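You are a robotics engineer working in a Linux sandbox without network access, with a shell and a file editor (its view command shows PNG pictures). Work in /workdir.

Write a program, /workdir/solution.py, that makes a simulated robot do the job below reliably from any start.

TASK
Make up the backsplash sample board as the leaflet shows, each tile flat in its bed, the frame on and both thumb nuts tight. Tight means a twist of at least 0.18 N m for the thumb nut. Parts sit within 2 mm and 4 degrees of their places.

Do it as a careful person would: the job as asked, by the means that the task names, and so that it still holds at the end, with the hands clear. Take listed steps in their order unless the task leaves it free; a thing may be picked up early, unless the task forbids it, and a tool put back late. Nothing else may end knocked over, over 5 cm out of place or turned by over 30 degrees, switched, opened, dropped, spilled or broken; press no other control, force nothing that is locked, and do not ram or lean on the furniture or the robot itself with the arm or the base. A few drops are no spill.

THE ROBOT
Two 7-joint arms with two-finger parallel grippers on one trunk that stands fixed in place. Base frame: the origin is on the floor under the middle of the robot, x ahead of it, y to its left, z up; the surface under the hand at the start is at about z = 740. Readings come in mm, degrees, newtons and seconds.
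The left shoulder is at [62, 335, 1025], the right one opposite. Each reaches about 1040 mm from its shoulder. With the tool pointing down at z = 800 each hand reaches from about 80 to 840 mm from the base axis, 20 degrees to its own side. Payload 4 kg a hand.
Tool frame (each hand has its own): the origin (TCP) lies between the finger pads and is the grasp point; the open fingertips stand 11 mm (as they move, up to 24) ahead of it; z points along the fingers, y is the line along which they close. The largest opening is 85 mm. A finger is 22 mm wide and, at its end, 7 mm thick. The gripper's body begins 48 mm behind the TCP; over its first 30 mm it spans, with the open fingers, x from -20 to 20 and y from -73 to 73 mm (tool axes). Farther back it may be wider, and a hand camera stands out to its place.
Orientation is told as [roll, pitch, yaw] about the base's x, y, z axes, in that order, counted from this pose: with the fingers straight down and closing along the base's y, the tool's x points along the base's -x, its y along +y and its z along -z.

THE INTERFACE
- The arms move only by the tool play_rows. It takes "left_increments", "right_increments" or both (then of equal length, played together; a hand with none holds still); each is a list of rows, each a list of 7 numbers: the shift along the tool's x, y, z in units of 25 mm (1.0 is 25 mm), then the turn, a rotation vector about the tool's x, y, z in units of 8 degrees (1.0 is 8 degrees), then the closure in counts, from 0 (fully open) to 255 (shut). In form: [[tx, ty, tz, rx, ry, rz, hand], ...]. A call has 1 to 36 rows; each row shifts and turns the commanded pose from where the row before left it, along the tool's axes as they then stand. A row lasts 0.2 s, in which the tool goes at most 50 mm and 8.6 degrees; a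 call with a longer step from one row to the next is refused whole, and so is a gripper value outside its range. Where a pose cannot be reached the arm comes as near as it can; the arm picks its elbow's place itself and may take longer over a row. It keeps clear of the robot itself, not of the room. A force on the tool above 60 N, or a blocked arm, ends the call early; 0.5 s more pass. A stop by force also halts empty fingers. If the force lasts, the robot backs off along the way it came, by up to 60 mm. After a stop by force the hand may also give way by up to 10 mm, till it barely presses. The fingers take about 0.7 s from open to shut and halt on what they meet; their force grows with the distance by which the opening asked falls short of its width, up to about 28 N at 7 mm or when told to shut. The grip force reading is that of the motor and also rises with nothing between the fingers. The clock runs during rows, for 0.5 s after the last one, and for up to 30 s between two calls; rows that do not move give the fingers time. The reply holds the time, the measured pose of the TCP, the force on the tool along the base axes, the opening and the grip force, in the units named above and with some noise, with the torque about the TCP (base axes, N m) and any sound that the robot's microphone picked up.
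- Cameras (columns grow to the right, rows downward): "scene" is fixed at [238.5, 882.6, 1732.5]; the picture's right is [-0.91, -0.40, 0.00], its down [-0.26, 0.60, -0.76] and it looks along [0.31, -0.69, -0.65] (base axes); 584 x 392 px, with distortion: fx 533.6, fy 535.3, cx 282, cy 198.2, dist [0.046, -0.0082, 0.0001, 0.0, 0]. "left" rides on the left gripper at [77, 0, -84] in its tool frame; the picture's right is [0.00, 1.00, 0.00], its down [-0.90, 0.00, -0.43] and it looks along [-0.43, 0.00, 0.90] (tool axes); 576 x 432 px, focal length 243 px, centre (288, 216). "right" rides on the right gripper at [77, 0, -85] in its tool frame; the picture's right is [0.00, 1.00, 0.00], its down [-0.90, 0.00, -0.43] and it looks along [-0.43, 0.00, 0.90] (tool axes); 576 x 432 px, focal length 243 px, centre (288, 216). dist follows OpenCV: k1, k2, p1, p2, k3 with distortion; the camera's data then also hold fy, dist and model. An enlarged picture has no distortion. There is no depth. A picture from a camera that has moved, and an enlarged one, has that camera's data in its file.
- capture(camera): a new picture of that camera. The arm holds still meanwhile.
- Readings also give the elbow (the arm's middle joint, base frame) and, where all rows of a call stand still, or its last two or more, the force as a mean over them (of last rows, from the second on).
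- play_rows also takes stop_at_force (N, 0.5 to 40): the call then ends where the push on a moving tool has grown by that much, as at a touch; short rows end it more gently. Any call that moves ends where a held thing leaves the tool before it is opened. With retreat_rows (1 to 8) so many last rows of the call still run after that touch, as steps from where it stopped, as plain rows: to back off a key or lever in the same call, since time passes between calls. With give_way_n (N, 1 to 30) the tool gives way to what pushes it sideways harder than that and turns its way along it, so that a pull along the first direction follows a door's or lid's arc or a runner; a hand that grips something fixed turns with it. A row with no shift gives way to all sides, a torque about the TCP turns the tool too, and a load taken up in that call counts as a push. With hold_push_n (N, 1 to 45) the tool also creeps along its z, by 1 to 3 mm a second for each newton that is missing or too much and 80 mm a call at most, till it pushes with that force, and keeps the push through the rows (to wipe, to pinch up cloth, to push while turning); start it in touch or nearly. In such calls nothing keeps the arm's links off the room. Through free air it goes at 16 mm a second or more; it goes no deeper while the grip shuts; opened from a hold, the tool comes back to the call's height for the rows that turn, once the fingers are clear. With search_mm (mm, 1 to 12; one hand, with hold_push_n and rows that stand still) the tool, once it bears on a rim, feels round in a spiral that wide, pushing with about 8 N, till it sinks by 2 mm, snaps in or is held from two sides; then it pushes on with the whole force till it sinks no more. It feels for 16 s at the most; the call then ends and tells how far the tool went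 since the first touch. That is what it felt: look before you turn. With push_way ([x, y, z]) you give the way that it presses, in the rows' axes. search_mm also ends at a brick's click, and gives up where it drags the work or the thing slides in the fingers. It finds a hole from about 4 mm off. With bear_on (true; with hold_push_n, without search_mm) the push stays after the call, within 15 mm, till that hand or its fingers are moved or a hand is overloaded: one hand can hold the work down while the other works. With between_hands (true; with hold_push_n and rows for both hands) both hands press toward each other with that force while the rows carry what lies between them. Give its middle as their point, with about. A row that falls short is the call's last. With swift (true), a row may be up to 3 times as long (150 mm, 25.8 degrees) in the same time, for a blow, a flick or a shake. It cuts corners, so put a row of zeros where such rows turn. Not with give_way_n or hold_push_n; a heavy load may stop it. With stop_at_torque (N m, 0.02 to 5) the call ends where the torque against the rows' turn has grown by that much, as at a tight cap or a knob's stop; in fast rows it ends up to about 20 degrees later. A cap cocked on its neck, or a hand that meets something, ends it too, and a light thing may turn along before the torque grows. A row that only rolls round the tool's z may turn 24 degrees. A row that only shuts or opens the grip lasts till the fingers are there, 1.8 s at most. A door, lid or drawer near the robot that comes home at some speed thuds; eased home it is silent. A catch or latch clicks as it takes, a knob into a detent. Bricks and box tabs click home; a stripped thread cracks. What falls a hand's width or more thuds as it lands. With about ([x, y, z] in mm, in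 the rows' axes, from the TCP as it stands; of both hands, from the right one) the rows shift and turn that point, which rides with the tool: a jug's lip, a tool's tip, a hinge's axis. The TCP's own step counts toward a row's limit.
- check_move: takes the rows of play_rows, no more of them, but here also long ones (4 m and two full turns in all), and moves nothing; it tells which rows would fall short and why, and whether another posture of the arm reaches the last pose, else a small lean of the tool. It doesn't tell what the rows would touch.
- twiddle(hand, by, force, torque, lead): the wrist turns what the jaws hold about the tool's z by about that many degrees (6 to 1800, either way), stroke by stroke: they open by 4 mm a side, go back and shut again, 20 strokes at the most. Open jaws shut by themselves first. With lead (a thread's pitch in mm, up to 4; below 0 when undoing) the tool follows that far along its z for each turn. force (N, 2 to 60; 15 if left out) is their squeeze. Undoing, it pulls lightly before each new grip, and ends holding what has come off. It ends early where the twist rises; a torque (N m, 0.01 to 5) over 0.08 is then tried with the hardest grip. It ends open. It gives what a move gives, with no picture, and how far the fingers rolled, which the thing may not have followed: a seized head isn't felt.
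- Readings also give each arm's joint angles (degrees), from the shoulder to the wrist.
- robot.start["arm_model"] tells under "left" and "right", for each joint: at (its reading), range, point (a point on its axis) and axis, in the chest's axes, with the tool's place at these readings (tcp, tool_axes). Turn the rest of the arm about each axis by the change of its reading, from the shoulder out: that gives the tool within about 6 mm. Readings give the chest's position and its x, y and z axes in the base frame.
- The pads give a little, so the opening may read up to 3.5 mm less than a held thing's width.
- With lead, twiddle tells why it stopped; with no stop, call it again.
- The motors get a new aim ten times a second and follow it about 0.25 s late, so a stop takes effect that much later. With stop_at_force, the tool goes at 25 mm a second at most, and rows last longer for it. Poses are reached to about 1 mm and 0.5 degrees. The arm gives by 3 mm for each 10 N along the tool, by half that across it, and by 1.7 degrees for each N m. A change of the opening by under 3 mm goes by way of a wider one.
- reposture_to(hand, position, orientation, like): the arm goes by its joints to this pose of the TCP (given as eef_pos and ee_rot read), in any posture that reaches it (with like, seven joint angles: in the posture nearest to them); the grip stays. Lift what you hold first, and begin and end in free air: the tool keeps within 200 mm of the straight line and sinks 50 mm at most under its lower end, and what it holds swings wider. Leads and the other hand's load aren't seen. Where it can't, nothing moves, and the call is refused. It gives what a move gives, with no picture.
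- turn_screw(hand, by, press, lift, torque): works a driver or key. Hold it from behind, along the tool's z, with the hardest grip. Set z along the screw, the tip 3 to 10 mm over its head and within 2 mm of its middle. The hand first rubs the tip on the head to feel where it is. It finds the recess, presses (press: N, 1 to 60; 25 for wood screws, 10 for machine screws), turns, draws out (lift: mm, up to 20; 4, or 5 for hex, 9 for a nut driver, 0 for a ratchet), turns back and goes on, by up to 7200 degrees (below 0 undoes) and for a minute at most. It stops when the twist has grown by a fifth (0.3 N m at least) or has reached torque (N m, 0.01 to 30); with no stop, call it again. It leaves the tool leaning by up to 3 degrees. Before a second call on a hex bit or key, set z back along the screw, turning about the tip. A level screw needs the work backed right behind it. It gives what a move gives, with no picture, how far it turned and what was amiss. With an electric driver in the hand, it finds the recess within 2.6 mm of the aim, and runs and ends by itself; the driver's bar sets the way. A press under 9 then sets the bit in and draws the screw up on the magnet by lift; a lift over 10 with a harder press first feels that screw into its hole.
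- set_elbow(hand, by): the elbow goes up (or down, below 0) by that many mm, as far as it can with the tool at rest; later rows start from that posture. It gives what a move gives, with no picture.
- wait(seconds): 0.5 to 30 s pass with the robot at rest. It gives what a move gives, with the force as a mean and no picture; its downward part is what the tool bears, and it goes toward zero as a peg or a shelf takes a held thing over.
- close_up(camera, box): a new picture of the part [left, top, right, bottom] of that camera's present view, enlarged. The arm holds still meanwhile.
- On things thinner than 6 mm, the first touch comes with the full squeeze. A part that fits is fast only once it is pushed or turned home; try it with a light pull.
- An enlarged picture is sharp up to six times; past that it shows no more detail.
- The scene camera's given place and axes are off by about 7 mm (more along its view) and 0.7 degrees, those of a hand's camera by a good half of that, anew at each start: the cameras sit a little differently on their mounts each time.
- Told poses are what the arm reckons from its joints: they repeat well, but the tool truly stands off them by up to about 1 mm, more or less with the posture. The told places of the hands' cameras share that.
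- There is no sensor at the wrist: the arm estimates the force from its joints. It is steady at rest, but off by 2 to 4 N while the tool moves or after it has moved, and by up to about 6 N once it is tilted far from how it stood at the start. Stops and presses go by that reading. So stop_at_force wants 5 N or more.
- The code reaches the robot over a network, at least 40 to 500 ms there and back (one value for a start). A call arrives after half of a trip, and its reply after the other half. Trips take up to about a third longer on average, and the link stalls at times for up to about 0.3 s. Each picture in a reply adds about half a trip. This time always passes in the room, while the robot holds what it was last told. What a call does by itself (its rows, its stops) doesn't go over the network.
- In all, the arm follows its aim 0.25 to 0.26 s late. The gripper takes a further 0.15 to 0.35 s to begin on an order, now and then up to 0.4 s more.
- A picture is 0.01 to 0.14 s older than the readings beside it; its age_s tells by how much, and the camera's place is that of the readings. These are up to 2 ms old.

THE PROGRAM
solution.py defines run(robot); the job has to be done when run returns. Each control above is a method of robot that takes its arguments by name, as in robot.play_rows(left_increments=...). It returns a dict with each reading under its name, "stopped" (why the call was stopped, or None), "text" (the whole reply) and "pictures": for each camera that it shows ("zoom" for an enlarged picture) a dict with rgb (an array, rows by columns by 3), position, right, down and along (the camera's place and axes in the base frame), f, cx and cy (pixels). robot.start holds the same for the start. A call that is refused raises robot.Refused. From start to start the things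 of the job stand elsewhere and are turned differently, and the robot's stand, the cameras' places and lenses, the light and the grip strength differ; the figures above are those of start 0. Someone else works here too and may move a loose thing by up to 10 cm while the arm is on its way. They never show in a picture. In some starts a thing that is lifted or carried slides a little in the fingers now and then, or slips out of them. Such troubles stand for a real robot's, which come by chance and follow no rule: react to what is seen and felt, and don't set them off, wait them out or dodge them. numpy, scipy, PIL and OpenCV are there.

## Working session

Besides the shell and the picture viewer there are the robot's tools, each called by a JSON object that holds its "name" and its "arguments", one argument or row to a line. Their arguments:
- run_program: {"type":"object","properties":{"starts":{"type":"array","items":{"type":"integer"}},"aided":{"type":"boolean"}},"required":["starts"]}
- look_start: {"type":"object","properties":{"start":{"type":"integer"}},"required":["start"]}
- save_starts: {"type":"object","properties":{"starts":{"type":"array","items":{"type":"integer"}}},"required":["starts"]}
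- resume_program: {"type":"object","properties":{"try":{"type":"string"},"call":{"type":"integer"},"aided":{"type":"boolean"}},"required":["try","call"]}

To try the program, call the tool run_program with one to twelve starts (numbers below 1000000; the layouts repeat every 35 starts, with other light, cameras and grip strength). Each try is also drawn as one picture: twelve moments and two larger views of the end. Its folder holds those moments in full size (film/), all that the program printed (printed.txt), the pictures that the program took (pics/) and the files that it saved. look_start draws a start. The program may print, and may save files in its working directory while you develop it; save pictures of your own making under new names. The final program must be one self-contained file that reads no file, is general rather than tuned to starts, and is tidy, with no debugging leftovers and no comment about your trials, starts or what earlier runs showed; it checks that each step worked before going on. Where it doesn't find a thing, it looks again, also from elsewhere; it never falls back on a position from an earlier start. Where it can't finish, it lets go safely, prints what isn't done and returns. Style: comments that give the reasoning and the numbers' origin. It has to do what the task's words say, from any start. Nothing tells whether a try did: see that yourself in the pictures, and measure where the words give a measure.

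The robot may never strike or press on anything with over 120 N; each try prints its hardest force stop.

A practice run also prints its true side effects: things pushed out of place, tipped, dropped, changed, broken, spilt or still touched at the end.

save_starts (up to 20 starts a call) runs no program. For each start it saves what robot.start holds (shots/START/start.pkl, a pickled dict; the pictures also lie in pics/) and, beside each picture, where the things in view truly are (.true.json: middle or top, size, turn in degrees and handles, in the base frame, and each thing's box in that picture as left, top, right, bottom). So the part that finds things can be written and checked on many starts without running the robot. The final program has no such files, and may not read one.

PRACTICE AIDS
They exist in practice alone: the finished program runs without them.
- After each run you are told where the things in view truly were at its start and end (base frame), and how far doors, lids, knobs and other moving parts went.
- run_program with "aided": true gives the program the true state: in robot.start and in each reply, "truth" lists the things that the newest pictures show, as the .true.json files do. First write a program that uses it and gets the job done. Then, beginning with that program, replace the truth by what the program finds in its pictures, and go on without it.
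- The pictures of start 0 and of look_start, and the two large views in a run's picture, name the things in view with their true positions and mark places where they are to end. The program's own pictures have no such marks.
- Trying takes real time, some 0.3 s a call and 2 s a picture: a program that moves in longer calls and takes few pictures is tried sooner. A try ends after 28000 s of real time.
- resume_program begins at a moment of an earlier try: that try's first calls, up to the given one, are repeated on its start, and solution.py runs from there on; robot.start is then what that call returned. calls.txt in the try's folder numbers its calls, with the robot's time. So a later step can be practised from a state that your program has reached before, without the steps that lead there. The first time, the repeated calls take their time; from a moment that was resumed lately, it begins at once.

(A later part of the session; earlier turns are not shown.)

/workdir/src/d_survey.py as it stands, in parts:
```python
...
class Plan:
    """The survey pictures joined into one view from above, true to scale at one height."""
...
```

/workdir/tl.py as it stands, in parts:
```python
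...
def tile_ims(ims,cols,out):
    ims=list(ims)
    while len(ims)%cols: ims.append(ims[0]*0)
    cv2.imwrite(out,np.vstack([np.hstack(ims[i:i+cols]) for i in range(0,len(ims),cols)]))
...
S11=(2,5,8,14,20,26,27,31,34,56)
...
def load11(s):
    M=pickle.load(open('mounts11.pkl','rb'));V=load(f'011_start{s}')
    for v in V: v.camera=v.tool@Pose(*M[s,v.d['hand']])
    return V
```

```bash
cd /workdir && cat src/c_edges.py src/d_survey.py src/dev.py
```

```text
def toned(view):
    """The picture with its darks lifted, so that an edge counts alike in sun and shade."""
    if not hasattr(view, "tones"):
        view.tones = cv2.GaussianBlur(128 * np.log1p(view.rgb.astype(np.float32) / 40), (0, 0), 0.7)
    return view.tones


def contrast(slope):
    """The size of a change of colour; a change of hue counts more than one of brightness, which shadows cause too."""
    grey = slope.mean(-1)
    return np.sqrt(grey ** 2 + 2 * ((slope - grey[..., None]) ** 2).sum(-1))


class Profiles:
    """How strongly the picture changes across each visible piece of a shape, near where it is expected."""

    def __init__(self, view, pose, shape, reach, blocks=(), held=False):
        points, halves, outs = pose(shape.points), shape.halves @ pose.R.T, shape.outs @ pose.R.T
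        eye = view.camera.p
        upper, lower = (((eye - points) * (face @ pose.R.T)).sum(1) > 0 for face in (shape.upper, shape.lower))
        uv = view.project(points)
        along = (view.project(points + halves) - view.project(points - halves)) / 2
        normal = along[:, ::-1] * [1, -1] / np.maximum(np.linalg.norm(along, axis=1, keepdims=True), 1e-6)
        normal *= np.sign(((view.project(points + outs) - uv) * normal).sum(1))[:, None]
        # A crease that lies within 2.5 pixels of the next edge cannot be told from it.
        crease = upper & lower
        seen = upper & ~(crease & (((view.project(pose(shape.nexts)) - uv) * normal).sum(1) < 2.5))
        seen &= view.inside(uv - along, 4) & view.inside(uv + along, 4)
        for block in list(blocks) + gripper_blocks(view.tool, view.opening, held):
            seen &= ~(block.hides(eye, points - halves) | block.hides(eye, points + halves))
        self.view, self.index = view, np.flatnonzero(seen)
        if not seen.any():
            return
        self.local, self.uv, self.normal, self.crease = shape.points[seen], uv[seen], normal[seen], crease[seen]
        self.scale = view.f / view.camera.inverse()(points[seen])[:, 2]
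        self.step = 0.5 if reach * self.scale.max() < 30 else 1.0
        half = int(np.ceil((reach * self.scale.max() + 3) / self.step))
        self.offsets = np.arange(-half, half + 1) * self.step
        lines = self.uv[:, None] + along[seen][:, None] * np.linspace(-1, 1, 9)[None, :, None]
        grid = (lines[:, :, None] + self.normal[:, None, None] * self.offsets[None, None, :, None]).astype(np.float32)
        colours = cv2.remap(toned(view), grid.reshape(-1, len(self.offsets), 2), None, cv2.INTER_LINEAR,
                            borderMode=cv2.BORDER_REPLICATE).reshape(len(self.uv), 9, -1, 3).mean(1)
        slope = np.gradient(colours, self.step, axis=1)
        self.change = np.maximum(-slope.mean(2), 0) if shape.bright else contrast(slope)

    def shift(self, pose, camera=None):
        """How many pixels each piece lies outside where it was expected, for another pose."""
        return ((self.view.project(pose(self.local), camera) - self.uv) * self.normal).sum(1)

    def rates(self, pose):
        return np.array([self.shift(pose.nudged(q * 0.1)) - self.shift(pose) for q in np.eye(6)]).T * 10

    def peaks(self, reach):
        """The strongest edge within reach of each piece: its offset in pixels and its weight."""
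        near = np.abs(self.offsets) <= np.maximum(reach * self.scale, 1.3)[:, None]
        k = np.clip(np.where(near, self.change, -1).argmax(1), 1, len(self.offsets) - 2)
        a, b, c = (self.change[np.arange(len(k)), k + i] for i in (-1, 0, 1))
        found = (b >= a) & (b >= c) & (b > 1.5)
        offset = self.offsets[k] + self.step * np.clip(0.5 * (a - c) / np.minimum(a - 2 * b + c, -1e-6), -1, 1)
        return offset, found * np.minimum(1, b / 8) ** 0.5 * np.where(self.crease, 0.7, 1.0)


def profiles(views, pose, shape, reach, blocks=(), held=False):
    return [p for p in (Profiles(view, pose, shape, reach, blocks, held) for view in views) if len(p.index)]


def search(views, pose, shape, spread, blocks=(), held=False):
    """The pose within +-spread (mm, degrees) at which the edges fit best: a swarm of trials, coarse to fine."""
    spread = np.maximum(np.array(spread, float), 1e-3)
    radius = np.linalg.norm(shape.points[:, :2], axis=1).max()
    reach = np.linalg.norm(spread[:3]) + np.radians(np.linalg.norm(spread[3:] * [0.4, 0.6, 1])) * radius
    seen = profiles(views, pose, shape, reach, blocks, held)
    if not seen:
        return pose
    rates = [p.rates(pose) for p in seen]
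    moves = np.concatenate([r / p.scale[:, None] for r, p in zip(rates, seen)])
    random = np.random.default_rng(0)
    trials = random.uniform(-spread, spread, (8000, 6))
    blur = max(reach / 12, 0.3)
    while True:
        score = np.zeros(len(trials), np.float32)
        for p, rate in zip(seen, rates):
            width = blur * np.median(p.scale) / p.step
            strength = np.sqrt(p.change).astype(np.float32) * np.where(p.crease, 0.55, 1.0).astype(np.float32)[:, None]
            strength = cv2.GaussianBlur(cv2.dilate(strength, np.ones((1, 2 * int(width / 2) + 1))), (0, 1), max(0.5, 0.7 * width))
            columns = np.clip(np.rint(trials @ rate.T / p.step).astype(int) + len(p.offsets) // 2, 0, len(p.offsets) - 1)
            score += strength[np.arange(len(strength)), columns].sum(1)
        score *= 1 - 0.01 * ((trials / spread) ** 2).sum(1)
        best = trials[np.argsort(-score)[:60]]
        if blur < 0.16:
            return pose.nudged(best[0])
        cloud = np.linalg.cholesky(np.linalg.inv(moves.T @ moves / len(moves) / (0.6 * blur) ** 2 + np.diag((spread / 3) ** -2.0)))
        trials = np.clip(np.r_[best, np.repeat(best, 40, 0) + random.normal(size=(2400, 6)) @ cloud.T], -spread, spread)
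        blur *= 0.6


class Fit:
    """A measured pose; support is the share of the visible outline that agrees with it, sides that of its worst side."""

    def __init__(self, pose, support=0.0, count=0, sigma=None, sides=0.0):
        self.pose, self.support, self.count, self.sides = pose, support, count, sides
        self.sigma = np.full(6, np.inf) if sigma is None else sigma


def refine(views, pose, shape, freedom, blocks=(), held=False, expected=None):
    """Least-squares pose from the edges; freedom gives the spread allowed about the expected pose."""
    freedom = np.maximum(np.array(freedom, float), 1e-3)
    expected = expected or pose
    for reach in (0.6, 0.45, 0.4):
        seen = profiles(views, pose, shape, reach, blocks, held)
        if not seen:
            return Fit(pose)
        offset, weight = (np.concatenate(column) for column in zip(*[p.peaks(reach) for p in seen]))
        scale = np.concatenate([p.scale for p in seen])
        noise = np.hypot(0.3, 0.05 * scale)
        rates = np.concatenate([p.rates(pose) for p in seen])
        q, pull = np.zeros(6), pose.offset_to(expected)
        for width in (4, 3, 2, 2):
            trust = (weight / noise) ** 2 / (1 + ((offset - rates @ q) / noise / width) ** 2) ** 2
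            normal = rates.T @ (rates * trust[:, None]) + np.diag(freedom ** -2.0)
            q = np.linalg.solve(normal, rates.T @ (trust * offset) + pull / freedom ** 2)
        pose = pose.nudged(q)
    good = (weight > 0.3) & (np.abs(offset - rates @ q) < np.maximum(0.9, 0.25 * scale))
    outline = ~np.concatenate([p.crease for p in seen])
    outs = np.concatenate([shape.outs[p.index] for p in seen])
    sides = [(outs @ heading(a) > 0.7) for a in (0, 90, 180, 270)]
    shares = [min(1.0, good[side].sum() / (side & outline).sum()) for side in sides if (side & outline).sum() > 1]
    return Fit(pose, float(good[outline].mean()) if outline.any() else 0.0, int(good.sum()),
               np.sqrt(np.diag(np.linalg.inv(normal))), min(shares, default=0.0))


def locate(views, pose, shape, spread, blocks=(), held=False):
    spread = np.array(spread, float)
    found = search(views, pose, shape, spread, blocks, held)
    if np.abs(pose.offset_to(found)).max() > 2.5:
        found = search(views, found, shape, np.minimum(spread, 2.0), blocks, held)
    return refine(views, found, shape, spread * 0.7, blocks, held, expected=pose)


def calibrate(views, board, blocks):
    """The camera's true place on the hand, and the board's, from views of the grid at several turns."""
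    mount = MOUNT
    for spread in ((16, 16, 16, 1.2, 1.2, 3), (2.5, 2.5, 3, 0.6, 0.6, 0.8)):
        marks = []
        for view in views:
            view.camera = view.tool @ mount
            fit = locate([view], board, GRID, spread, blocks)
            if fit.support > 0.5:
                marks += [(p, *p.peaks(0.6)) for p in profiles([view], fit.pose, GRID, 0.6, blocks)]
        if len(marks) < 2:
            raise Trouble("the board's ribs were not clear enough to set the camera by")

        def misses(q):
            pose, fixed = board.nudged(np.r_[q[:2], 0, 0, 0, q[2]]), MOUNT.nudged(q[3:])
            return np.concatenate([((p.shift(pose, p.view.tool @ fixed) - offset) * weight / p.scale)[weight > 0]
                                   for p, offset, weight in marks] + [q[3:] / [4, 4, 6, 0.4, 0.4, 0.4] * 2])

        q = least_squares(misses, np.zeros(9), loss="soft_l1", f_scale=0.5).x
        mount, board, miss = MOUNT.nudged(q[3:]), board.nudged(np.r_[q[:2], 0, 0, 0, q[2]]), np.median(np.abs(misses(q)))
    return mount, board, float(miss)


CELL = 2.0
CORNER = np.array([420.0, -880.0])
CELLS = (320, 880)
BINS = 16


def cell_of(points):
    index = np.rint((np.asarray(points)[..., :2] - CORNER) / CELL).astype(int)
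    return np.clip(index[..., 0], 0, CELLS[0] - 1), np.clip(index[..., 1], 0, CELLS[1] - 1)


def footprint(pose, length, width):
    """The cells under a rectangle."""
    rows, columns = cell_of(pose(np.array([[1, 1, 0], [1, -1, 0], [-1, -1, 0], [-1, 1, 0]]) * [length / 2, width / 2, 0]))
    return cv2.fillConvexPoly(np.zeros(CELLS, np.uint8), np.c_[columns, rows].astype(np.int32), 1) > 0


class Plan:
    """The survey pictures joined into one view from above, true to scale at one height."""

    def __init__(self, views, z):
        self.z = z
        xy = CORNER + CELL * np.stack(np.indices(CELLS), -1)
        places = np.dstack([xy, np.full(CELLS, z)])
        self.rgb = np.zeros(CELLS + (3,), np.float32)
        slopes = np.zeros((2,) + self.rgb.shape, np.float32)
        nearest = np.full(CELLS, np.inf)
        for view in views:
            uv = view.project(places).astype(np.float32)
            off = np.where(view.inside(uv, 4), np.linalg.norm(xy - view.on_plane(view.centre, z)[:2], axis=-1), np.inf)
            taken = off < nearest
            for block in gripper_blocks(view.tool, view.opening):
                taken[taken] = ~block.hides(view.camera.p, places[taken])
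            nearest[taken] = off[taken]
            self.rgb[taken] = cv2.remap(view.rgb, uv, None, cv2.INTER_LINEAR)[taken]
            slopes[:, taken] = np.array(np.gradient(cv2.remap(toned(view), uv, None, cv2.INTER_LINEAR), axis=(0, 1)))[:, taken]
        self.seen = np.isfinite(nearest)
        self.change = np.array([contrast(slopes[0] * np.float32(np.cos(a)) + slopes[1] * np.float32(np.sin(a)))
                                for a in np.arange(BINS) * np.pi / BINS])

    def match(self, shape, yaws, slack=1):
        """For each cell, how well the shape's top outline fits there, and at which yaw."""
        strongest = self.change.max(0)
        pad = 100
        edges = [np.pad(cv2.blur(cv2.dilate((c / (c + 5) * (c / (strongest + 1e-3)) ** 4), np.ones((2 * slack + 1,) * 2)), (3, 3)), pad)
                 for c in self.change]
        points, outs = shape.points[shape.on_top], shape.outs[shape.on_top]
        side_of = np.rint(np.arctan2(outs[:, 1], outs[:, 0]) / (np.pi / 2)).astype(int) % 4
        best, turn = np.zeros(CELLS, np.float32), np.zeros(CELLS, np.float32)
        for yaw in yaws:
            sides = np.zeros((4,) + CELLS, np.float32)
            steps = np.rint(points @ rot_z(yaw).T / CELL).astype(int) + pad
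            bins = np.rint((np.arctan2(outs[:, 1], outs[:, 0]) + np.radians(yaw)) / np.pi * BINS).astype(int) % BINS
            for (i, j, _), k, side in zip(steps, bins, side_of):
                sides[side] += edges[k][i:i + CELLS[0], j:j + CELLS[1]]
            sides /= np.bincount(side_of).astype(np.float32)[:, None, None]
            score = np.sqrt(sides.mean(0) * sides.min(0))
            turn[score > best] = yaw
            best = np.maximum(best, score)
        return best, turn

    def candidates(self, shape, yaws, most, slack=1, within=True):
        """The best separate matches, as (score, pose of the shape)."""
        score, turn = self.match(shape, yaws, slack)
        score = cv2.blur(score, (3, 3)) * within
        height = self.z - shape.points[:, 2].max()
        found = []
        for _ in range(most):
            i, j = np.unravel_index(score.argmax(), CELLS)
            found.append((float(score[i, j]), flat(np.r_[CORNER + CELL * np.array([i, j]), height], turn[i, j])))
            cv2.circle(score, (int(j), int(i)), 8, 0, -1)
        return found

    def colours(self, pose, length, width):
        return self.rgb[footprint(pose, length, width) & self.seen]


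import pickle
VIEWS = []
def keep(view, tag, **k):
    VIEWS.append(dict(tag=tag, rgb=view.rgb, f=view.f, centre=view.centre, tool=(view.tool.p, view.tool.R), camera=(view.camera.p, view.camera.R), opening=view.opening, **k))
    return view
def dump():
    pickle.dump(VIEWS, open('views.pkl', 'wb'))
def st(h, tag=''):
    r = h.reading; n = h.name
    log(tag, r[n+'_eef_pos'], r[n+'_ee_rot'], 'F', r[n+'_contact_force'], 'o', r[n+'_opening'], r[n+'_gripper_force'], 'err', np.round(h.aim.offset_to(h.pose), 1).tolist(), (r['stopped'] or '')[:60], 't', r['time'])
def truth(robot, cams=('scene', 'left', 'right')):
    return robot.capture(camera='scene')['truth']

LOG = open('log.txt', 'w')
np.set_printoptions(suppress=True, linewidth=200)
def log(*a): print(*a, file=LOG, flush=True)
def tpose(t): return flat([t['centre'][0], t['centre'][1], t['foot_top_z'][0]], t['yaw'])
def P(p): return f'{np.round(p.p,2).tolist()} yaw {p.yaw:.2f} tilt {p.tilt:.2f}'
def S(f, ref): return f'{np.round(ref.offset_to(f.pose),2)} s{f.support:.2f} w{f.sides:.2f} n{f.count}'
def tr(h, name):
    log('   truth', [(t['centre'], t['yaw'], t['tilt'], t['foot_top_z']) for t in h.robot.capture(camera=h.name)['truth'] if name in t['name']])
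```

```bash
cd /workdir && cat exp3.py exp2.py; cat tl.py; cat t3.py; cat lay.py
```

```text
def calib(h,B):
    d=B.p-h.shoulder; d[2]=0; c=B.p-unit(d)*max(0,np.linalg.norm(d)-640); V=[]
    for yaw,off,z in [(90,0,170),(180,0,170),(270,60,210)]:
        h.go(Pose(c-unit(d)*off+UP*z,tool_axes(yaw))); V.append(h.look())
    h.mount,B,e=calibrate(V,B,bearer_blocks(B)); log('cal',np.round(MOUNT.offset_to(h.mount),2),P(B),e)
    return B
def drag(h,t,top,name,push,opening=0):
    d=t.p-h.shoulder; d[2]=0; r=np.linalg.norm(d); d=unit(d)
    lean=np.degrees(np.arcsin(min(.75,(r-700)/333)))
    R=tool_axes(azimuth(d)+180,np.cross(d,UP)*lean); log('drag',name,P(t),r,lean,push)
    tip=lambda p:Pose(p+d*11*np.cos(np.radians(lean))+UP*11*np.sin(np.radians(lean))-R[:,2]*24.3,R)
    c=at_height(t.p,top)
    h.closure=255
    h.go(h.aim.raised(900-h.aim.p[2]),tip(c+UP*90-d*40),tip(c+UP*8)); st(h,' above')
    h.touch(-UP*15,force=push); st(h,' touch')
    h.rest(); st(h,' rest')
    for k in range(3):
        h.play(h.waypoints(h.aim,h.aim.shifted(-d*25),5,ease=False)); st(h,' drag')
    tr(h,name)
    h.go(h.aim.raised(60)); tr(h,name)
def run(robot):
    L,R=Hand(robot,'left'),Hand(robot,'right')
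    T=robot.start['truth']; B=tpose(T[0])
    for h in (L,R): h.unwind(Pose([520,h.side*520,1050],tool_axes(90)))
    if B.p[1]<0:
        far=sorted([t for t in T[1:11]],key=lambda t:-gap_xy(t['centre'],R.shoulder))
        for t,push in zip(far[:2],(6,10)): drag(R,tpose(t),750,t['name'],push)
        t=max([t for t in T if 'nut' in t['name']],key=lambda t:t['centre'][0]); drag(L,tpose(t),754,'nut',6)
        return
    h=L; B=calib(h,B)
    F=[tpose(t) for t in T if 'frame' in t['name']][0]
    F=flat(F.p,wrap(F.yaw,180))
    h.go(Pose(F.p+UP*150,tool_axes(180))); v=keep(h.look(),'frame'); f=locate([v],F,FRAME,(5,5,2,.5,.5,2)); log('frame',S(f,F)); F=flat(at_height(f.pose.p,740),f.pose.yaw)
    side=-1
    bar=F([0,85*side,0]); Rt=tool_axes(F.yaw+180)
    h.closure=counts(32); h.go(Pose(bar+UP*45,Rt)); h.settle(Pose(bar+UP*45,Rt)); tip=tip_reach(h.opening)
    h.go(Pose(bar+UP*(tip+4),Rt),step=15,stop_at_force=8); h.touch(-UP*8); st(h,'touch'); z0=h.pose.p[2]-tip
    h.go(Pose(at_height(bar,z0+1.7+tip_reach(20)),Rt)); h.grip(255); st(h,'grip')
    g=h.pose.inverse()@flat(at_height(F.p,z0),F.yaw)
    h.go(h.aim.raised(70),step=10); st(h,'lifted')
    v=keep(h.look(),'heldframe'); f=locate([v],v.tool@g,FRAME,(3,3,8,6,2,2),held=True); log('held',S(f,v.tool@g)); g=v.tool.inverse()@f.pose
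    def target(B):
        c=[B@Pose([0,0,BEARER],rot_z(a))@g.inverse() for a in(0,180)]
        return min(c,key=lambda p:h.stretch(p)+1000*(abs(wrap(h.unwrapped(p)[0]-180))>105))
    h.go(target(B).raised(45),step=20,turn=5); h.go(target(B).raised(27),step=10); st(h,'hover')
    v=keep(h.look(),'hoverframe'); f=locate([v],v.tool@g,FRAME,(3,3,4,3,2,2),held=True); log('hover',S(f,v.tool@g)); g=v.tool.inverse()@f.pose
    fb=locate([v],B,GRID,(3,3,2,.2,.2,1),bearer_blocks(B)+frame_blocks(f.pose)); log('board',S(fb,B)); B=flat(fb.pose.p,fb.pose.yaw)
    tg=target(B); h.go(tg.raised(22),step=5); h.settle(tg.raised(22)); log('settled',np.round(tg.raised(22).offset_to(h.pose),2))
    for k in range(3):
        h.touch(-UP*8,force=6,step=2); st(h,'down'); log(np.round(tg.offset_to(h.pose),2))
    v=keep(h.look(),'downframe'); f=locate([v],v.tool@g,FRAME,(3,3,6,6,6,2),held=True); log('down',S(f,v.tool@g))
    h.grip(counts(28)); h.go(h.aim.raised(60),step=15); tr(h,'sample')
    nuts=sorted([tpose(t) for t in T if 'nut' in t['name']],key=lambda p:p.p[0])
    for n,sx in zip(nuts,(1,-1)):
        stud=B([sx*STUD_X,0,STUD])
        Rt=tool_axes(180)
        if h.stretch(Pose(stud+UP*30,Rt))>725 or h.stretch(Pose(n.p+UP*60,Rt))>725: continue
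        h.closure=counts(40); h.go(h.aim.raised(860-h.aim.p[2]),Pose(n.p+UP*120,Rt),Pose(n.p+UP*62,Rt))
        v=keep(h.look(n([[-25,-25,0],[25,25,14]])),'nut'); f=locate([v],n,NUT,(5,5,1,.2,.2,0)); log('nut',S(f,n)); n=flat(at_height(f.pose.p,740),0)
        h.go(Pose(n.p+UP*(tip_reach(26)+5),Rt),step=12,stop_at_force=8); h.settle(Pose(n.p+UP*(tip_reach(26)+5),Rt)); h.grip(255); st(h,'grip')
        g=h.pose.inverse()@n
        h.go(h.aim.raised(80),Pose(stud+UP*60,Rt),Pose(stud+UP*38,Rt),step=25)
        v=keep(h.look(stud+np.array([[-25,-25,-20],[25,25,30]])),'heldnut'); f=locate([v],v.tool@g,NUT,(4,2,3,1,3,0),held=True); log('held',S(f,v.tool@g)); g=v.tool.inverse()@f.pose
        tg=Pose(stud-Rt@g.p+[0,(1.5 if sx<0 else 0),0],Rt); h.go(tg.raised(3),step=5); h.settle(tg.raised(3))
        h.touch(-UP*12); st(h,'touch'); log(np.round(tg.offset_to(h.pose),2),h.reading['text'])
        if sx<0:
            h.play([h.aim]*3,hold_push_n=8,search_mm=3); st(h,'search'); log(np.round(tg.offset_to(h.pose),2),h.reading['text'])
        for k in range(4):
            h.reading=robot.twiddle(hand='left',by=1800,force=15,torque=0.25,lead=1.0); st(h,'twiddle'); log(np.round(tg.offset_to(h.pose),2),h.reading['text'][:500],[k for k in h.reading])
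            if h.reading['stopped']: break
        h.aim=h.pose; h.closure=counts(40); h.go(h.aim.raised(50),step=12); keep(h.look(stud+np.array([[-25,-25,-20],[25,25,10]])),'nuton'); tr(h,'nut')
    h.go(h.aim.raised(150)); dump()
def tpose(t): return flat([t['centre'][0],t['centre'][1],t['foot_top_z'][0]],t['yaw'])
def P(p): return f'{np.round(p.p,2).tolist()} yaw {p.yaw:.2f} tilt {p.tilt:.2f}'
def sweep(h,y):
    h.go(Pose([690,y+77,1090],tool_axes(90,[0,-18,0])))
    return keep(h.look([[x,y+d,740] for x in (440,1010) for d in (-110,300)],margin=0),'survey',hand=h.name)
def run(robot):
    L,R=Hand(robot,'left'),Hand(robot,'right')
    T=robot.start['truth']; log=open('log.txt','w')
    for h in (L,R):
        h.unwind(Pose([520,h.side*520,1050],tool_axes(90))); print(h.joints,h.reading['time'],file=log)
    for h,y in ((L,520),(R,-340),(R,-650),(L,240),(L,-40)):
        sweep(h,y); print(h.joints,h.pose.p,file=log)
    B=[tpose(t) for t in T if 'board' in t['name']][0]
    for h in (L,R):
        d=B.p-h.shoulder; d[2]=0; c=B.p-unit(d)*max(0,np.linalg.norm(d)-640)
        for yaw,off,z in [(90,0,170),(180,0,170),(270,60,210)]:
            h.go(Pose(c-unit(d)*off+UP*z,tool_axes(yaw))); keep(h.look(),'cal',hand=h.name); print(h.joints,h.pose.p,file=log)
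        h.go(Pose([450,h.side*560,1000],tool_axes(180)))
    for t in T:
        if 'nut' in t['name'] or 'frame' in t['name']:
            p=tpose(t); d=p.p-L.shoulder; d[2]=0; c=p.p-unit(d)*max(0,np.linalg.norm(d)-700)
            if 'nut' in t['name']:
                L.go(Pose(c+UP*70,tool_axes(180))); keep(L.look(p([[-25,-25,0],[25,25,0],[25,-25,14],[-25,25,14]])),'nut',hand='left',at=p.p)
            else:
                L.go(Pose(c+UP*150,tool_axes(90))); keep(L.look(p([[a,b,0] for a in(-140,140) for b in (-100,100)])),'frame',hand='left',at=p.p,yaw=p.yaw)
                q=p([121,0,0]) if p([121,0,0])[0]<p.p[0] else p([-121,0,0])
                L.go(Pose(q+UP*60+[0,50,0],tool_axes(90))); keep(L.look(q+np.array([[-25,-25,0],[25,25,0]])),'hole',hand='left',at=q)
    pickle.dump(T,open('truth.pkl','wb'))
    dump(); log.close()
# dev loader
import glob,pickle,json,sys,time
for f in sorted(glob.glob('/workdir/src/[a-z]_*.py')): exec(compile(open(f).read(),f,'exec'))
def mkview(d,mount=None):
    tool=Pose(*d['tool']); m=mount or (tool.inverse()@Pose(*d['camera']))
    v=View(dict(rgb=d['rgb'],f=d['f'],cx=d['centre'][0]+.5,cy=d['centre'][1]+.5),tool,m,d['opening']); v.tag=d['tag']; v.d=d
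    return v
def load(run,mount=None): return [mkview(d,mount) for d in pickle.load(open(glob.glob(f'/workdir/runs/{run}/views.pkl')[0],'rb'))]
def canvas(v,k=2): return cv2.resize(v.rgb[:,:,::-1],None,fx=k,fy=k,interpolation=cv2.INTER_CUBIC)
def dl(im,v,a,b,col,k=2):
    u=(v.project(np.array([a,b]))+.5)*k-.5
    if abs(u).max()<1e4: cv2.line(im,tuple(int(x*16) for x in u[0]),tuple(int(x*16) for x in u[1]),col,1,cv2.LINE_AA,4)
def dshape(im,v,pose,sh,col=(0,0,255),k=2):
    for p,h in zip(sh.points,sh.halves): dl(im,v,pose(p-h*.5),pose(p+h*.5),col,k)
def dblock(im,v,b,col=(0,255,0),k=2):
    for s in itertools.product((1,-1),repeat=3):
        for i in range(3):
            if s[i]>0:
                t=np.array(s);t[i]=-1;dl(im,v,b.pose(b.half*s),b.pose(b.half*t),col,k)
def tile_ims(ims,cols,out):
    ims=list(ims)
    while len(ims)%cols: ims.append(ims[0]*0)
    cv2.imwrite(out,np.vstack([np.hstack(ims[i:i+cols]) for i in range(0,len(ims),cols)]))
def P(p): return f'{np.round(p.p,2).tolist()} yaw {p.yaw:.2f} tilt {p.tilt:.2f}'
np.set_printoptions(suppress=True,linewidth=200)
S11=(2,5,8,14,20,26,27,31,34,56)
def truth11(s): return pickle.load(open(f'runs/011_start{s}/truth.pkl','rb'))
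def tp(t): return flat([*t['centre'][:2],t['foot_top_z'][0]],t['yaw'])
def S(f,ref): return f'{np.round(ref.offset_to(f.pose),2)} s{f.support:.2f} w{f.sides:.2f} n{f.count} {np.round(f.sigma[[0,1,2,5]],2)}'
def resid(v,pose,sh,bl=(),held=False,reach=.6,key=None):
    p=Profiles(v,pose,sh,reach,bl,held);o,w=p.peaks(reach);o=o/p.scale;out={}
    for k in np.flatnonzero(w>.3):
        i=p.index[k];out.setdefault(key(sh.points[i],sh.outs[i],p.crease[k]),[]).append(o[k])
    return {k:(len(x),round(float(np.median(x)),2)) for k,x in sorted(out.items())}
def load11(s):
    M=pickle.load(open('mounts11.pkl','rb'));V=load(f'011_start{s}')
    for v in V: v.camera=v.tool@Pose(*M[s,v.d['hand']])
    return V
from tl import *
KIND=[b[0] for b in BEDS]
data=[]
for s in S11:
    t0=time.time();T=truth11(s)
    V0=[v for v in load(f'011_start{s}') if v.tag=='survey']
    pl=Plan(V0,758);c=pl.candidates(GRID,range(0,360,3),2,slack=1)
    print(s,'board',[(round(a,2),np.round(tp(T[0]).offset_to(p)[[0,1,5]]).tolist()) for a,p in c],round(time.time()-t0,1))
    V=[v for v in load11(s) if v.tag=='survey'];pl=Plan(V,750)
    F=[tp(t) for t in T if 'frame' in t['name']][0]
    c=pl.candidates(FRAME,range(0,180,2),2);print('  frame',[(round(a,2),np.round(F.offset_to(p)[[0,1,5]]).tolist()) for a,p in c])
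    free=~footprint(tp(T[0]),280,194)
    for kind in('travertine','slate','marble','long black','nut'):
        sh=NUT if kind=='nut' else TILE_SHAPES[kind];l,w=SIZES.get(kind,(26,26));row=[]
        for a,p in pl.candidates(sh,range(0,180,4) if kind!='nut' else[0],7,within=free):
            m=[i for i,t in enumerate(T) if gap_xy(t['centre'],p.p)<5 and abs(t['size'][0]-l)<3]
            row.append(f'{a:.2f}'+('*' if m else ''))
            k=18 if kind=='nut' else 8
            col=pl.colours(p,l-k*(kind!='nut')-10*(kind=='nut'),w-k*(kind!='nut')-10*(kind=='nut'));ring=pl.rgb[footprint(p,l+40,w+40)&~footprint(p,l+24,w+24)]
            if m: data.append((KIND[m[0]-1] if m[0]<11 else 'nut',np.median(col,0),np.median(ring,0)))
        print('  ',kind,' '.join(row),end=';')
    print(round(time.time()-t0,1))
for k in sorted(set(d[0] for d in data)):
    c=np.array([d[1] for d in data if d[0]==k])+4;r=np.array([d[2] for d in data if d[0]==k])+4
    f=lambda x:np.round([x.min(),np.median(x),x.max()],2)
    print(k,len(c),'r/b',f(np.log(c[:,0]/c[:,2])),'r/g',f(np.log(c[:,0]/c[:,1])),'lum',f(c.mean(1)),'rel',f(np.log(c.mean(1)/r.mean(1))),'ring r/b',f(np.log(r[:,0]/r[:,2])))
import json,pickle,numpy as np,cv2,sys
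def things(s):
    th={}
    for c in ['scene','left','right']:
        for t in json.load(open(f'/workdir/shots/{s}/pics/000_{c}.true.json'))['things']:
            th[(t['name'],tuple(t['centre']))]=t
    return list(th.values())
if __name__=='__main__':
  ims=[]
  for s in range(int(sys.argv[1]),int(sys.argv[2])):
    k=0.34
    im=np.full((int(680*k),int(1500*k),3),255,np.uint8)
    def uv(x,y): return (int((750-y)*k*16),int((1100-x)*k*16))
    for sy in (335,-335): cv2.circle(im,uv(62,sy),int(722*k*16),(200,200,255),1,cv2.LINE_AA,4)
    for t in things(s):
        l,w=t['size'][:2];a=np.radians(t['yaw']);c=np.array(t['centre'][:2])
        R=np.array([[np.cos(a),-np.sin(a)],[np.sin(a),np.cos(a)]])
        p=[c+R@[i*l/2,j*w/2] for i,j in((1,1),(1,-1),(-1,-1),(-1,1))]
        n=t['name'];col=(0,0,0) if 'board' in n else (0,100,160) if 'frame' in n else (0,160,200) if 'nut' in n else (200,0,0) if 'strip' in n or 'trav' in n else (0,160,0)
        cv2.polylines(im,[np.array([uv(*q) for q in p])],True,col,1,cv2.LINE_AA,4)
        if 'board' in n: cv2.line(im,uv(*p[1]),uv(*p[2]),(0,0,255),2,cv2.LINE_AA,4)
    cv2.putText(im,str(s),(3,14),0,.5,(0,0,0));cv2.rectangle(im,(0,0),im.shape[1::-1],(0,0,0))
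    ims.append(im)
  while len(ims)%3: ims.append(ims[0]*0)
  cv2.imwrite('pics/lay.png',np.vstack([np.hstack(ims[i:i+3]) for i in range(0,len(ims),3)]))
```

```bash
cd /workdir && cat exp1.py; ls runs runs/012_start8 shots | head -120; nproc; free -g
```

```text
KINDS=['travertine','travertine','slate','short black','long amber','marble','long black','medium amber','travertine','travertine']
def tpose(t): return flat([t['centre'][0],t['centre'][1],t['foot_top_z'][0]],t['yaw'])
def P(p): return f'{np.round(p.p,2).tolist()} yaw {p.yaw:.2f} tilt {p.tilt:.2f}'
def safe_yaw(y): return 140+wrap(y-140,180)
def corners(kind,pose):
    l,w=SIZES[kind]; return pose([[a*l/2,b*w/2,z] for a in(1,-1) for b in(1,-1) for z in (0,10)])
def calib(h,B):
    V=[]
    for yaw,off in [(60,[0,0,0]),(150,[0,0,0]),(220,[-40,-40,0])]:
        h.go(Pose(B.p+off+UP*170+heading(yaw)*30,tool_axes(yaw))); V.append(keep(h.look(),'cal'))
    h.mount,B,e=calibrate(V,B,bearer_blocks(B),740); print('cal',np.round(MOUNT.offset_to(h.mount),2),P(B),e)
    return B
def run(robot):
    L,R=Hand(robot,'left'),Hand(robot,'right')
    T=robot.start['truth']; B=tpose(T[0]); tiles=[tpose(t) for t in T[1:11]]
    L.go(Pose([400,450,1000],tool_axes(90)))
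    h=R; h.go(Pose(at_height(h.aim.p,950),tool_axes(90)))
    B=calib(h,B); placed=[]
    for i in range(9):
        bed=BEDS[i];kind=bed[0];l,w=SIZES[kind];t=tiles[i]; depth=5.5 if i<2 else 3.5
        t=flat(t.p,safe_yaw(t.yaw)+180)
        h.closure=int(counts(w+12))
        h.go(h.aim.raised(840-h.aim.p[2]),Pose(at_height(t.p,840),t.R@rot_z(180)@TOOL_DOWN),Pose(at_height(t.p,800),t.R@rot_z(180)@TOOL_DOWN))
        v=keep(h.look(corners(kind,t)),'tile',kind=kind)
        f=locate([v],t,TILE_SHAPES[kind],5,4,(5,5,1,.3,.3,4)); print('##',kind,np.round(t.offset_to(f.pose),2),round(f.support,2),f.count)
        t=flat(at_height(f.pose.p,740),f.pose.yaw); Rt=t.R@rot_z(180)@TOOL_DOWN
        tip=tip_reach(h.opening)
        h.go(Pose(t.p+UP*(tip+4),Rt),step=15,stop_at_force=8); h.touch(-UP*8); z0=h.pose.p[2]-tip
        h.go(Pose(at_height(t.p,z0+10-depth+tip_reach(w)),Rt)); st(h,' pre %.2f'%z0)
        h.grip(255); st(h,' grip')
        g=h.pose.inverse()@flat(at_height(t.p,z0),t.yaw)
        h.go(h.aim.raised(35),step=12); 
        v=keep(h.look(corners(kind,h.pose@g)),'held',kind=kind)
        f=locate([v],v.tool@g,TILE_SHAPES[kind],3,3,(5,5,3,3,5,4)); print(' held',np.round((v.tool@g).offset_to(f.pose),2),round(f.support,2),f.count,np.round(f.sigma,2),h.opening)
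        g=v.tool.inverse()@f.pose
        def target(B):
            b=bed_pose(B,bed); return flat(b.p,safe_yaw(b.yaw)+180)
        tg=target(B)@g.inverse()
        h.go(h.aim.raised(tg.p[2]+45-h.aim.p[2]),tg.raised(45),tg.raised(28),step=25,turn=6)
        v=keep(h.look(np.r_[corners(kind,h.pose@g),corners(kind,target(B))],margin=40),'hover',kind=kind)
        f=refine([v],v.tool@g,TILE_SHAPES[kind],(5,5,3,3,5,4)); print(' hover',np.round((v.tool@g).offset_to(f.pose),2),round(f.support,2),f.count,np.round(f.sigma,2))
        g=v.tool.inverse()@f.pose
        bl=bearer_blocks(B)+[tile_block(k,p,.5) for k,p in placed]
        fb=locate([v],B,GRID,2,1,(3,3,1,.15,.15,1),bl+[tile_block(kind,f.pose,1)]); print(' board',np.round(B.offset_to(fb.pose),2),round(fb.support,2),fb.count,np.round(fb.sigma,2))
        B=flat(fb.pose.p,fb.pose.yaw); tb=target(B); tg=tb@g.inverse()
        h.go(tg.raised(6),step=8)
        for k in range(4):
            e=tb.raised(6).offset_to(h.pose@g); print('  e',np.round(e,2))
            if max(abs(e[0]),abs(e[1])+abs(e[5])*l/115)<.25: break
            new=(h.aim@g).nudged(-e*[1,1,0,0,0,1])@g.inverse()
            h.go(new.nudged(np.array([1,1,-3,0,0,1.5])),new,step=3)
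        h.touch(-UP*8,step=1); print(' down',np.round(tb.offset_to(h.pose@g),2),h.force)
        h.grip(counts(w+5)); h.go(h.aim.raised(40),step=12)
        v=keep(h.look(corners(kind,tb),margin=40),'after',kind=kind)
        f=locate([v],tb,TILE_SHAPES[kind],2,2,(5,5,3,5,5,4)); print(' after',np.round(tb.offset_to(f.pose),2),round(f.support,2),f.count,np.round(f.sigma,2))
        placed.append((kind,tb))
    dump()
    h.go(h.aim.raised(150))
    for t in truth(robot)[1:11]: print(t['foot_top_z'],t['tilt'],end=' ')
runs:
002_start1
004_start6
005_start6
006_start0
007_start0
008_start0
009_start0
010_start0
010_start21
010_start27
010_start8
011_start14
011_start2
011_start20
011_start26
011_start27
011_start31
011_start34
011_start5
011_start56
011_start8
012_start0
012_start20
012_start56
012_start8

runs/012_start8:
calls.txt
film
film.png
log.txt
pics
printed.txt
solution.py
views.pkl

shots:
0
1
10
11
12
13
14
15
16
17
18
19
2
20
21
22
23
24
25
26
27
28
29
3
30
31
32
33
34
4
5
6
7
8
9
2
               total        used        free      shared  buff/cache   available
Mem:               3           0           3           0           0           3
Swap:              0           0           0
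```

```bash
cd /workdir && python3 lay.py 0 18 && cp pics/lay.png pics/lay_a.png && python3 lay.py 18 35 && cp pics/lay.png pics/lay_b.png; cat shots/0/pics/000_scene.true.json | head -80
```

```text
{"time_s": 0.0, "things": [{"name": "sample board", "centre": [641.0, -102.0, 762.0], "size": [280.0, 194.0, 44.0], "yaw": -87.0, "tilt": 0, "foot_top_z": [740.0, 784.0], "box": [235, 184, 338, 271]}, {"name": "travertine tile", "centre": [698.0, -295.0, 745.0], "size": [100.0, 50.0, 10.0], "yaw": 173.0, "tilt": 0, "foot_top_z": [740.0, 750.0], "box": [278, 168, 315, 190]}, {"name": "travertine tile", "centre": [671.0, -483.0, 745.0], "size": [100.0, 50.0, 10.0], "yaw": -85.0, "tilt": 0, "foot_top_z": [740.0, 750.0], "box": [315, 138, 338, 160]}, {"name": "medium slate strip", "centre": [673.0, -573.0, 745.0], "size": [64.0, 23.0, 10.0], "yaw": 178.0, "tilt": 0, "foot_top_z": [740.0, 750.0], "box": [325, 130, 346, 140]}, {"name": "short glass strip", "centre": [542.0, -578.0, 745.0], "size": [40.0, 23.0, 10.0], "yaw": -98.0, "tilt": 0, "foot_top_z": [740.0, 750.0], "box": [368, 138, 375, 147]}, {"name": "long glass strip", "centre": [547.0, -382.0, 745.0], "size": [92.0, 23.0, 10.0], "yaw": -85.0, "tilt": 0, "foot_top_z": [740.0, 750.0], "box": [347, 166, 361, 187]}, {"name": "short marble strip", "centre": [581.0, -486.0, 745.0], "size": [40.0, 23.0, 10.0], "yaw": 8.0, "tilt": 0, "foot_top_z": [740.0, 750.0], "box": [347, 151, 361, 159]}, {"name": "long glass strip", "centre": [595.0, -401.0, 745.0], "size": [92.0, 23.0, 10.0], "yaw": -92.0, "tilt": 0, "foot_top_z": [740.0, 750.0], "box": [332, 158, 350, 178]}, {"name": "medium glass strip", "centre": [661.0, -370.0, 745.0], "size": [64.0, 23.0, 10.0], "yaw": -39.0, "tilt": 0, "foot_top_z": [740.0, 750.0], "box": [309, 161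, 326, 176]}, {"name": "travertine tile", "centre": [774.0, -409.0, 745.0], "size": [100.0, 50.0, 10.0], "yaw": -172.0, "tilt": 0, "foot_top_z": [740.0, 750.0], "box": [271, 145, 306, 162]}, {"name": "travertine tile", "centre": [897.0, -449.0, 745.0], "size": [100.0, 50.0, 10.0], "yaw": -133.0, "tilt": 0, "foot_top_z": [740.0, 750.0], "box": [246, 130, 276, 145]}, {"name": "sample frame", "centre": [675.0, 198.0, 744.0], "size": [276.0, 190.0, 9.0], "yaw": 0.0, "tilt": 0, "foot_top_z": [740.0, 749.0], "box": [151, 254, 294, 355]}, {"name": "thumb nut", "centre": [597.0, 327.0, 747.0], "size": [26.0, 25.0, 14.0], "yaw": -180.0, "tilt": 0, "foot_top_z": [740.0, 754.0], "box": [221, 347, 234, 361]}, {"name": "thumb nut", "centre": [896.0, 340.0, 747.0], "size": [26.0, 25.0, 14.0], "yaw": -144.0, "tilt": 0, "foot_top_z": [740.0, 754.0], "box": [102, 306, 115, 318]}, {"name": "model end wall", "centre": [610.0, -637.0, 780.0], "size": [107.0, 6.0, 66.0], "yaw": 0.0, "tilt": 0, "foot_top_z": [746.0, 813.0], "box": [345, 108, 377, 130]}, {"name": "model partition", "centre": [610.0, -679.0, 780.0], "size": [107.0, 6.0, 66.0], "yaw": 0.0, "tilt": 0, "foot_top_z": [746.0, 813.0], "box": [349, 102, 381, 124]}]}
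```

View /workdir/pics/lay_a.png

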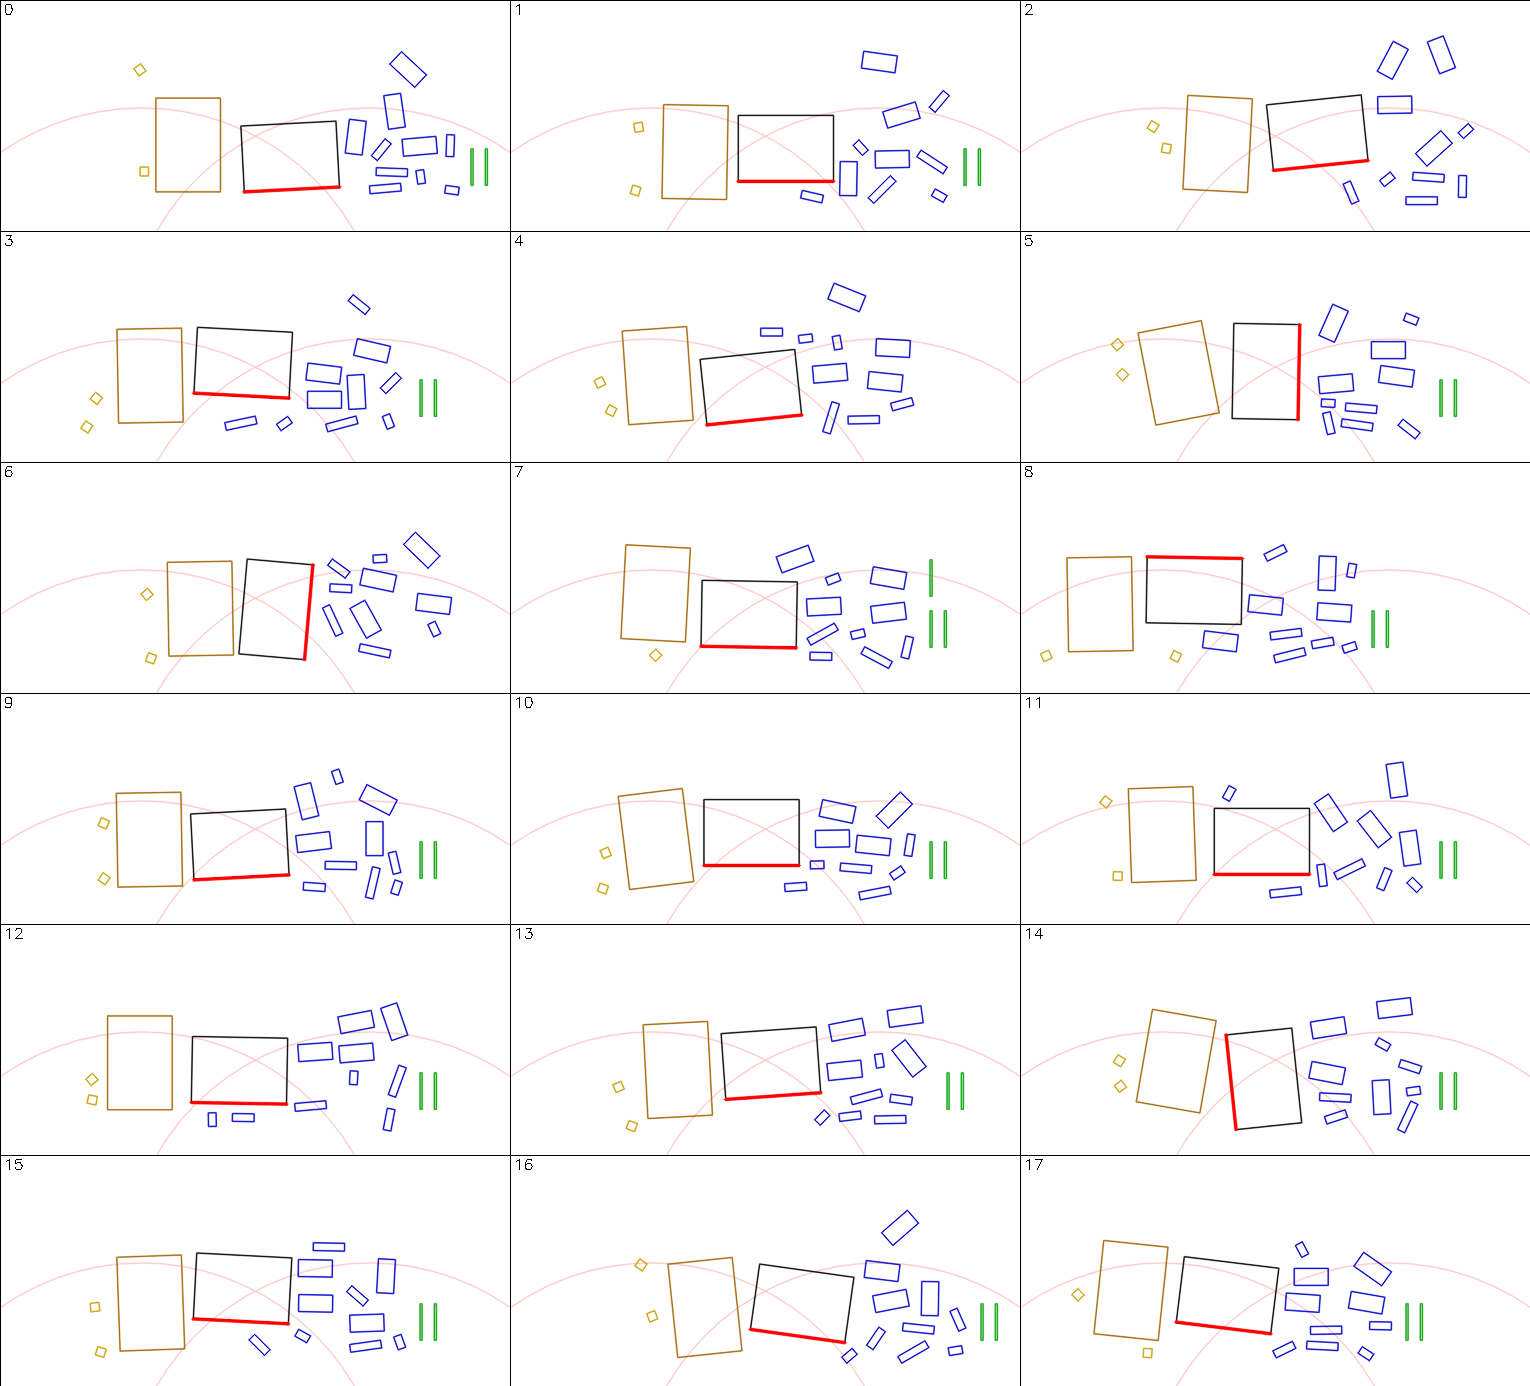

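View /workdir/pics/lay_b.png

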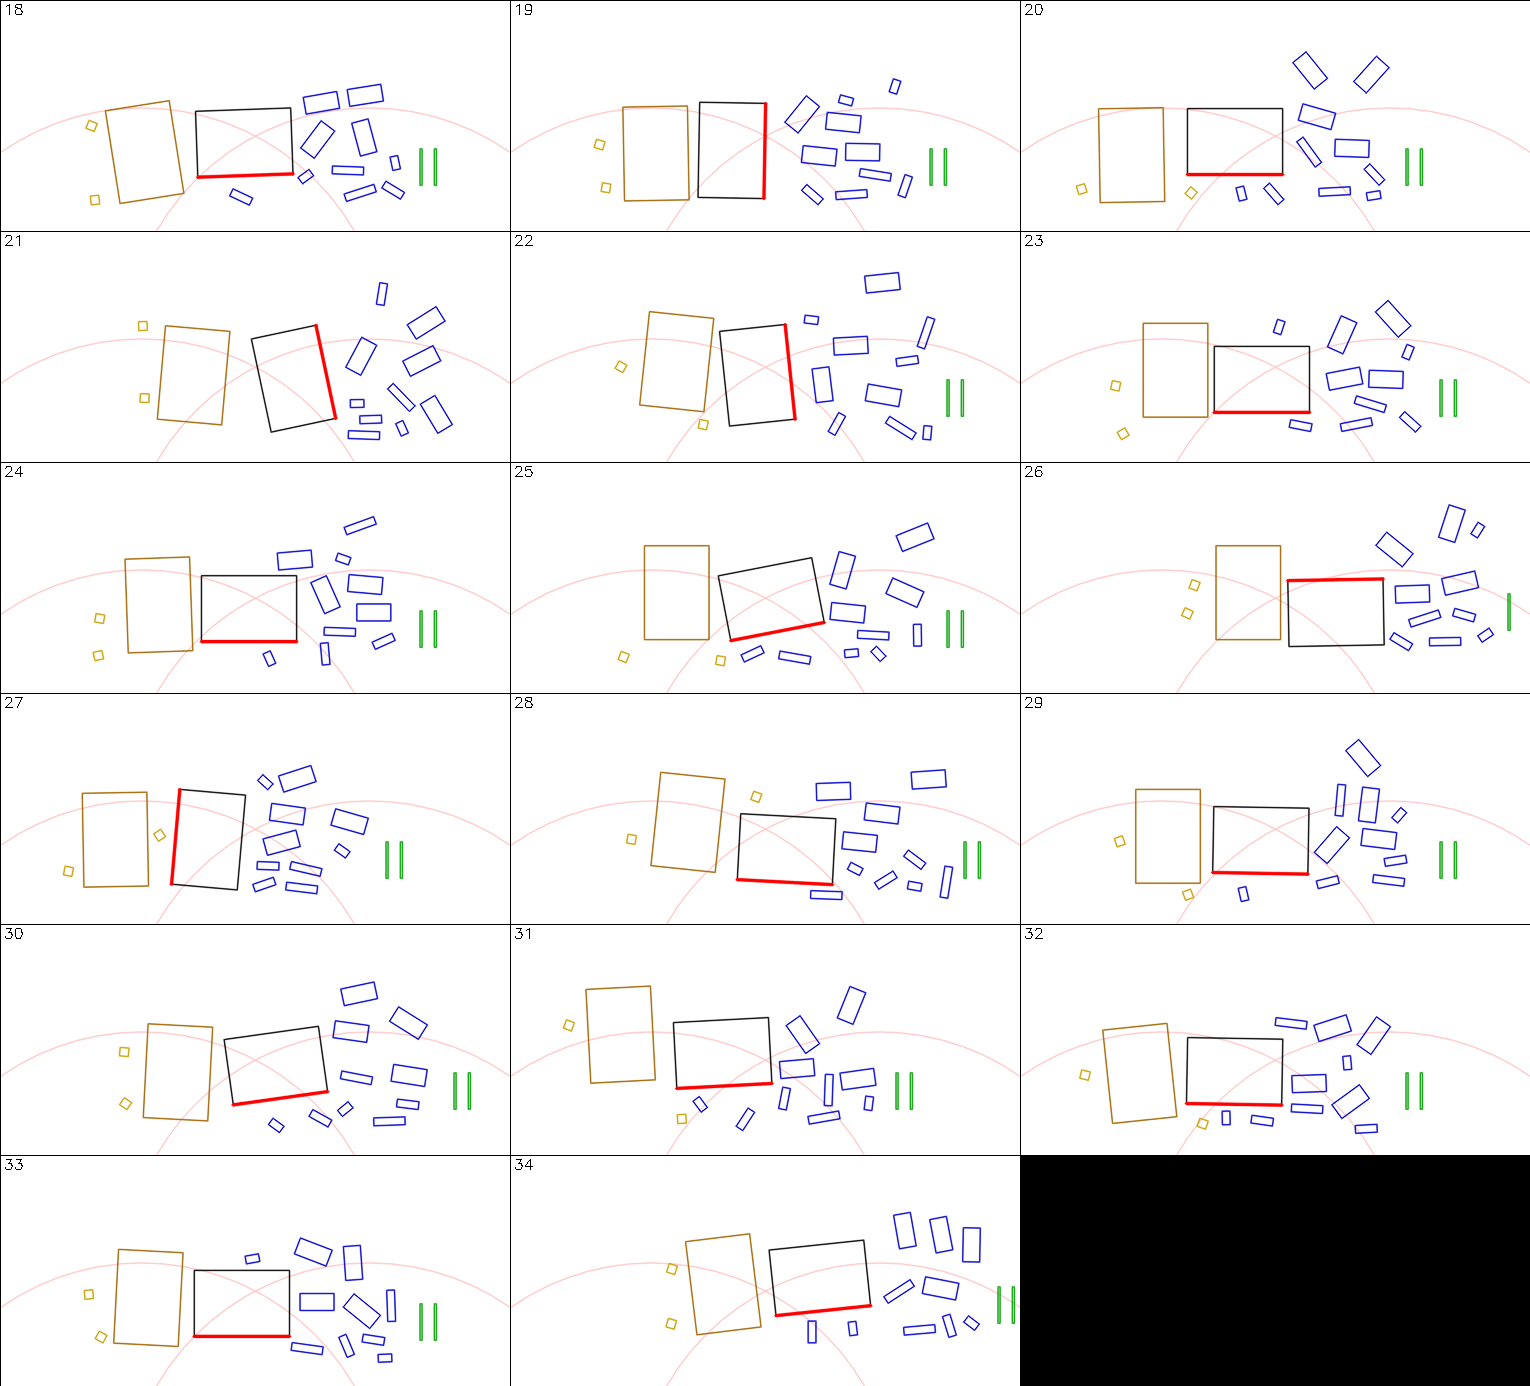

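View /workdir/start0/pics/000_scene.png

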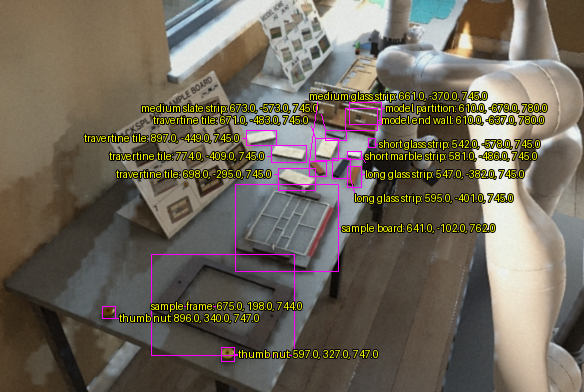

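```bash
cd /workdir && cat > t4.py <<'EOF'
from tl import *
ims=[]
for s in S11:
    V=[v for v in load11(s) if v.tag=='survey'];pl=Plan(V,740)
    ims.append(pl.rgb[::-1,::-1,::-1].astype(np.uint8))
tile_ims(ims,2,'pics/plans.png')
EOF
python3 t4.py
```

```text
(no output)
```

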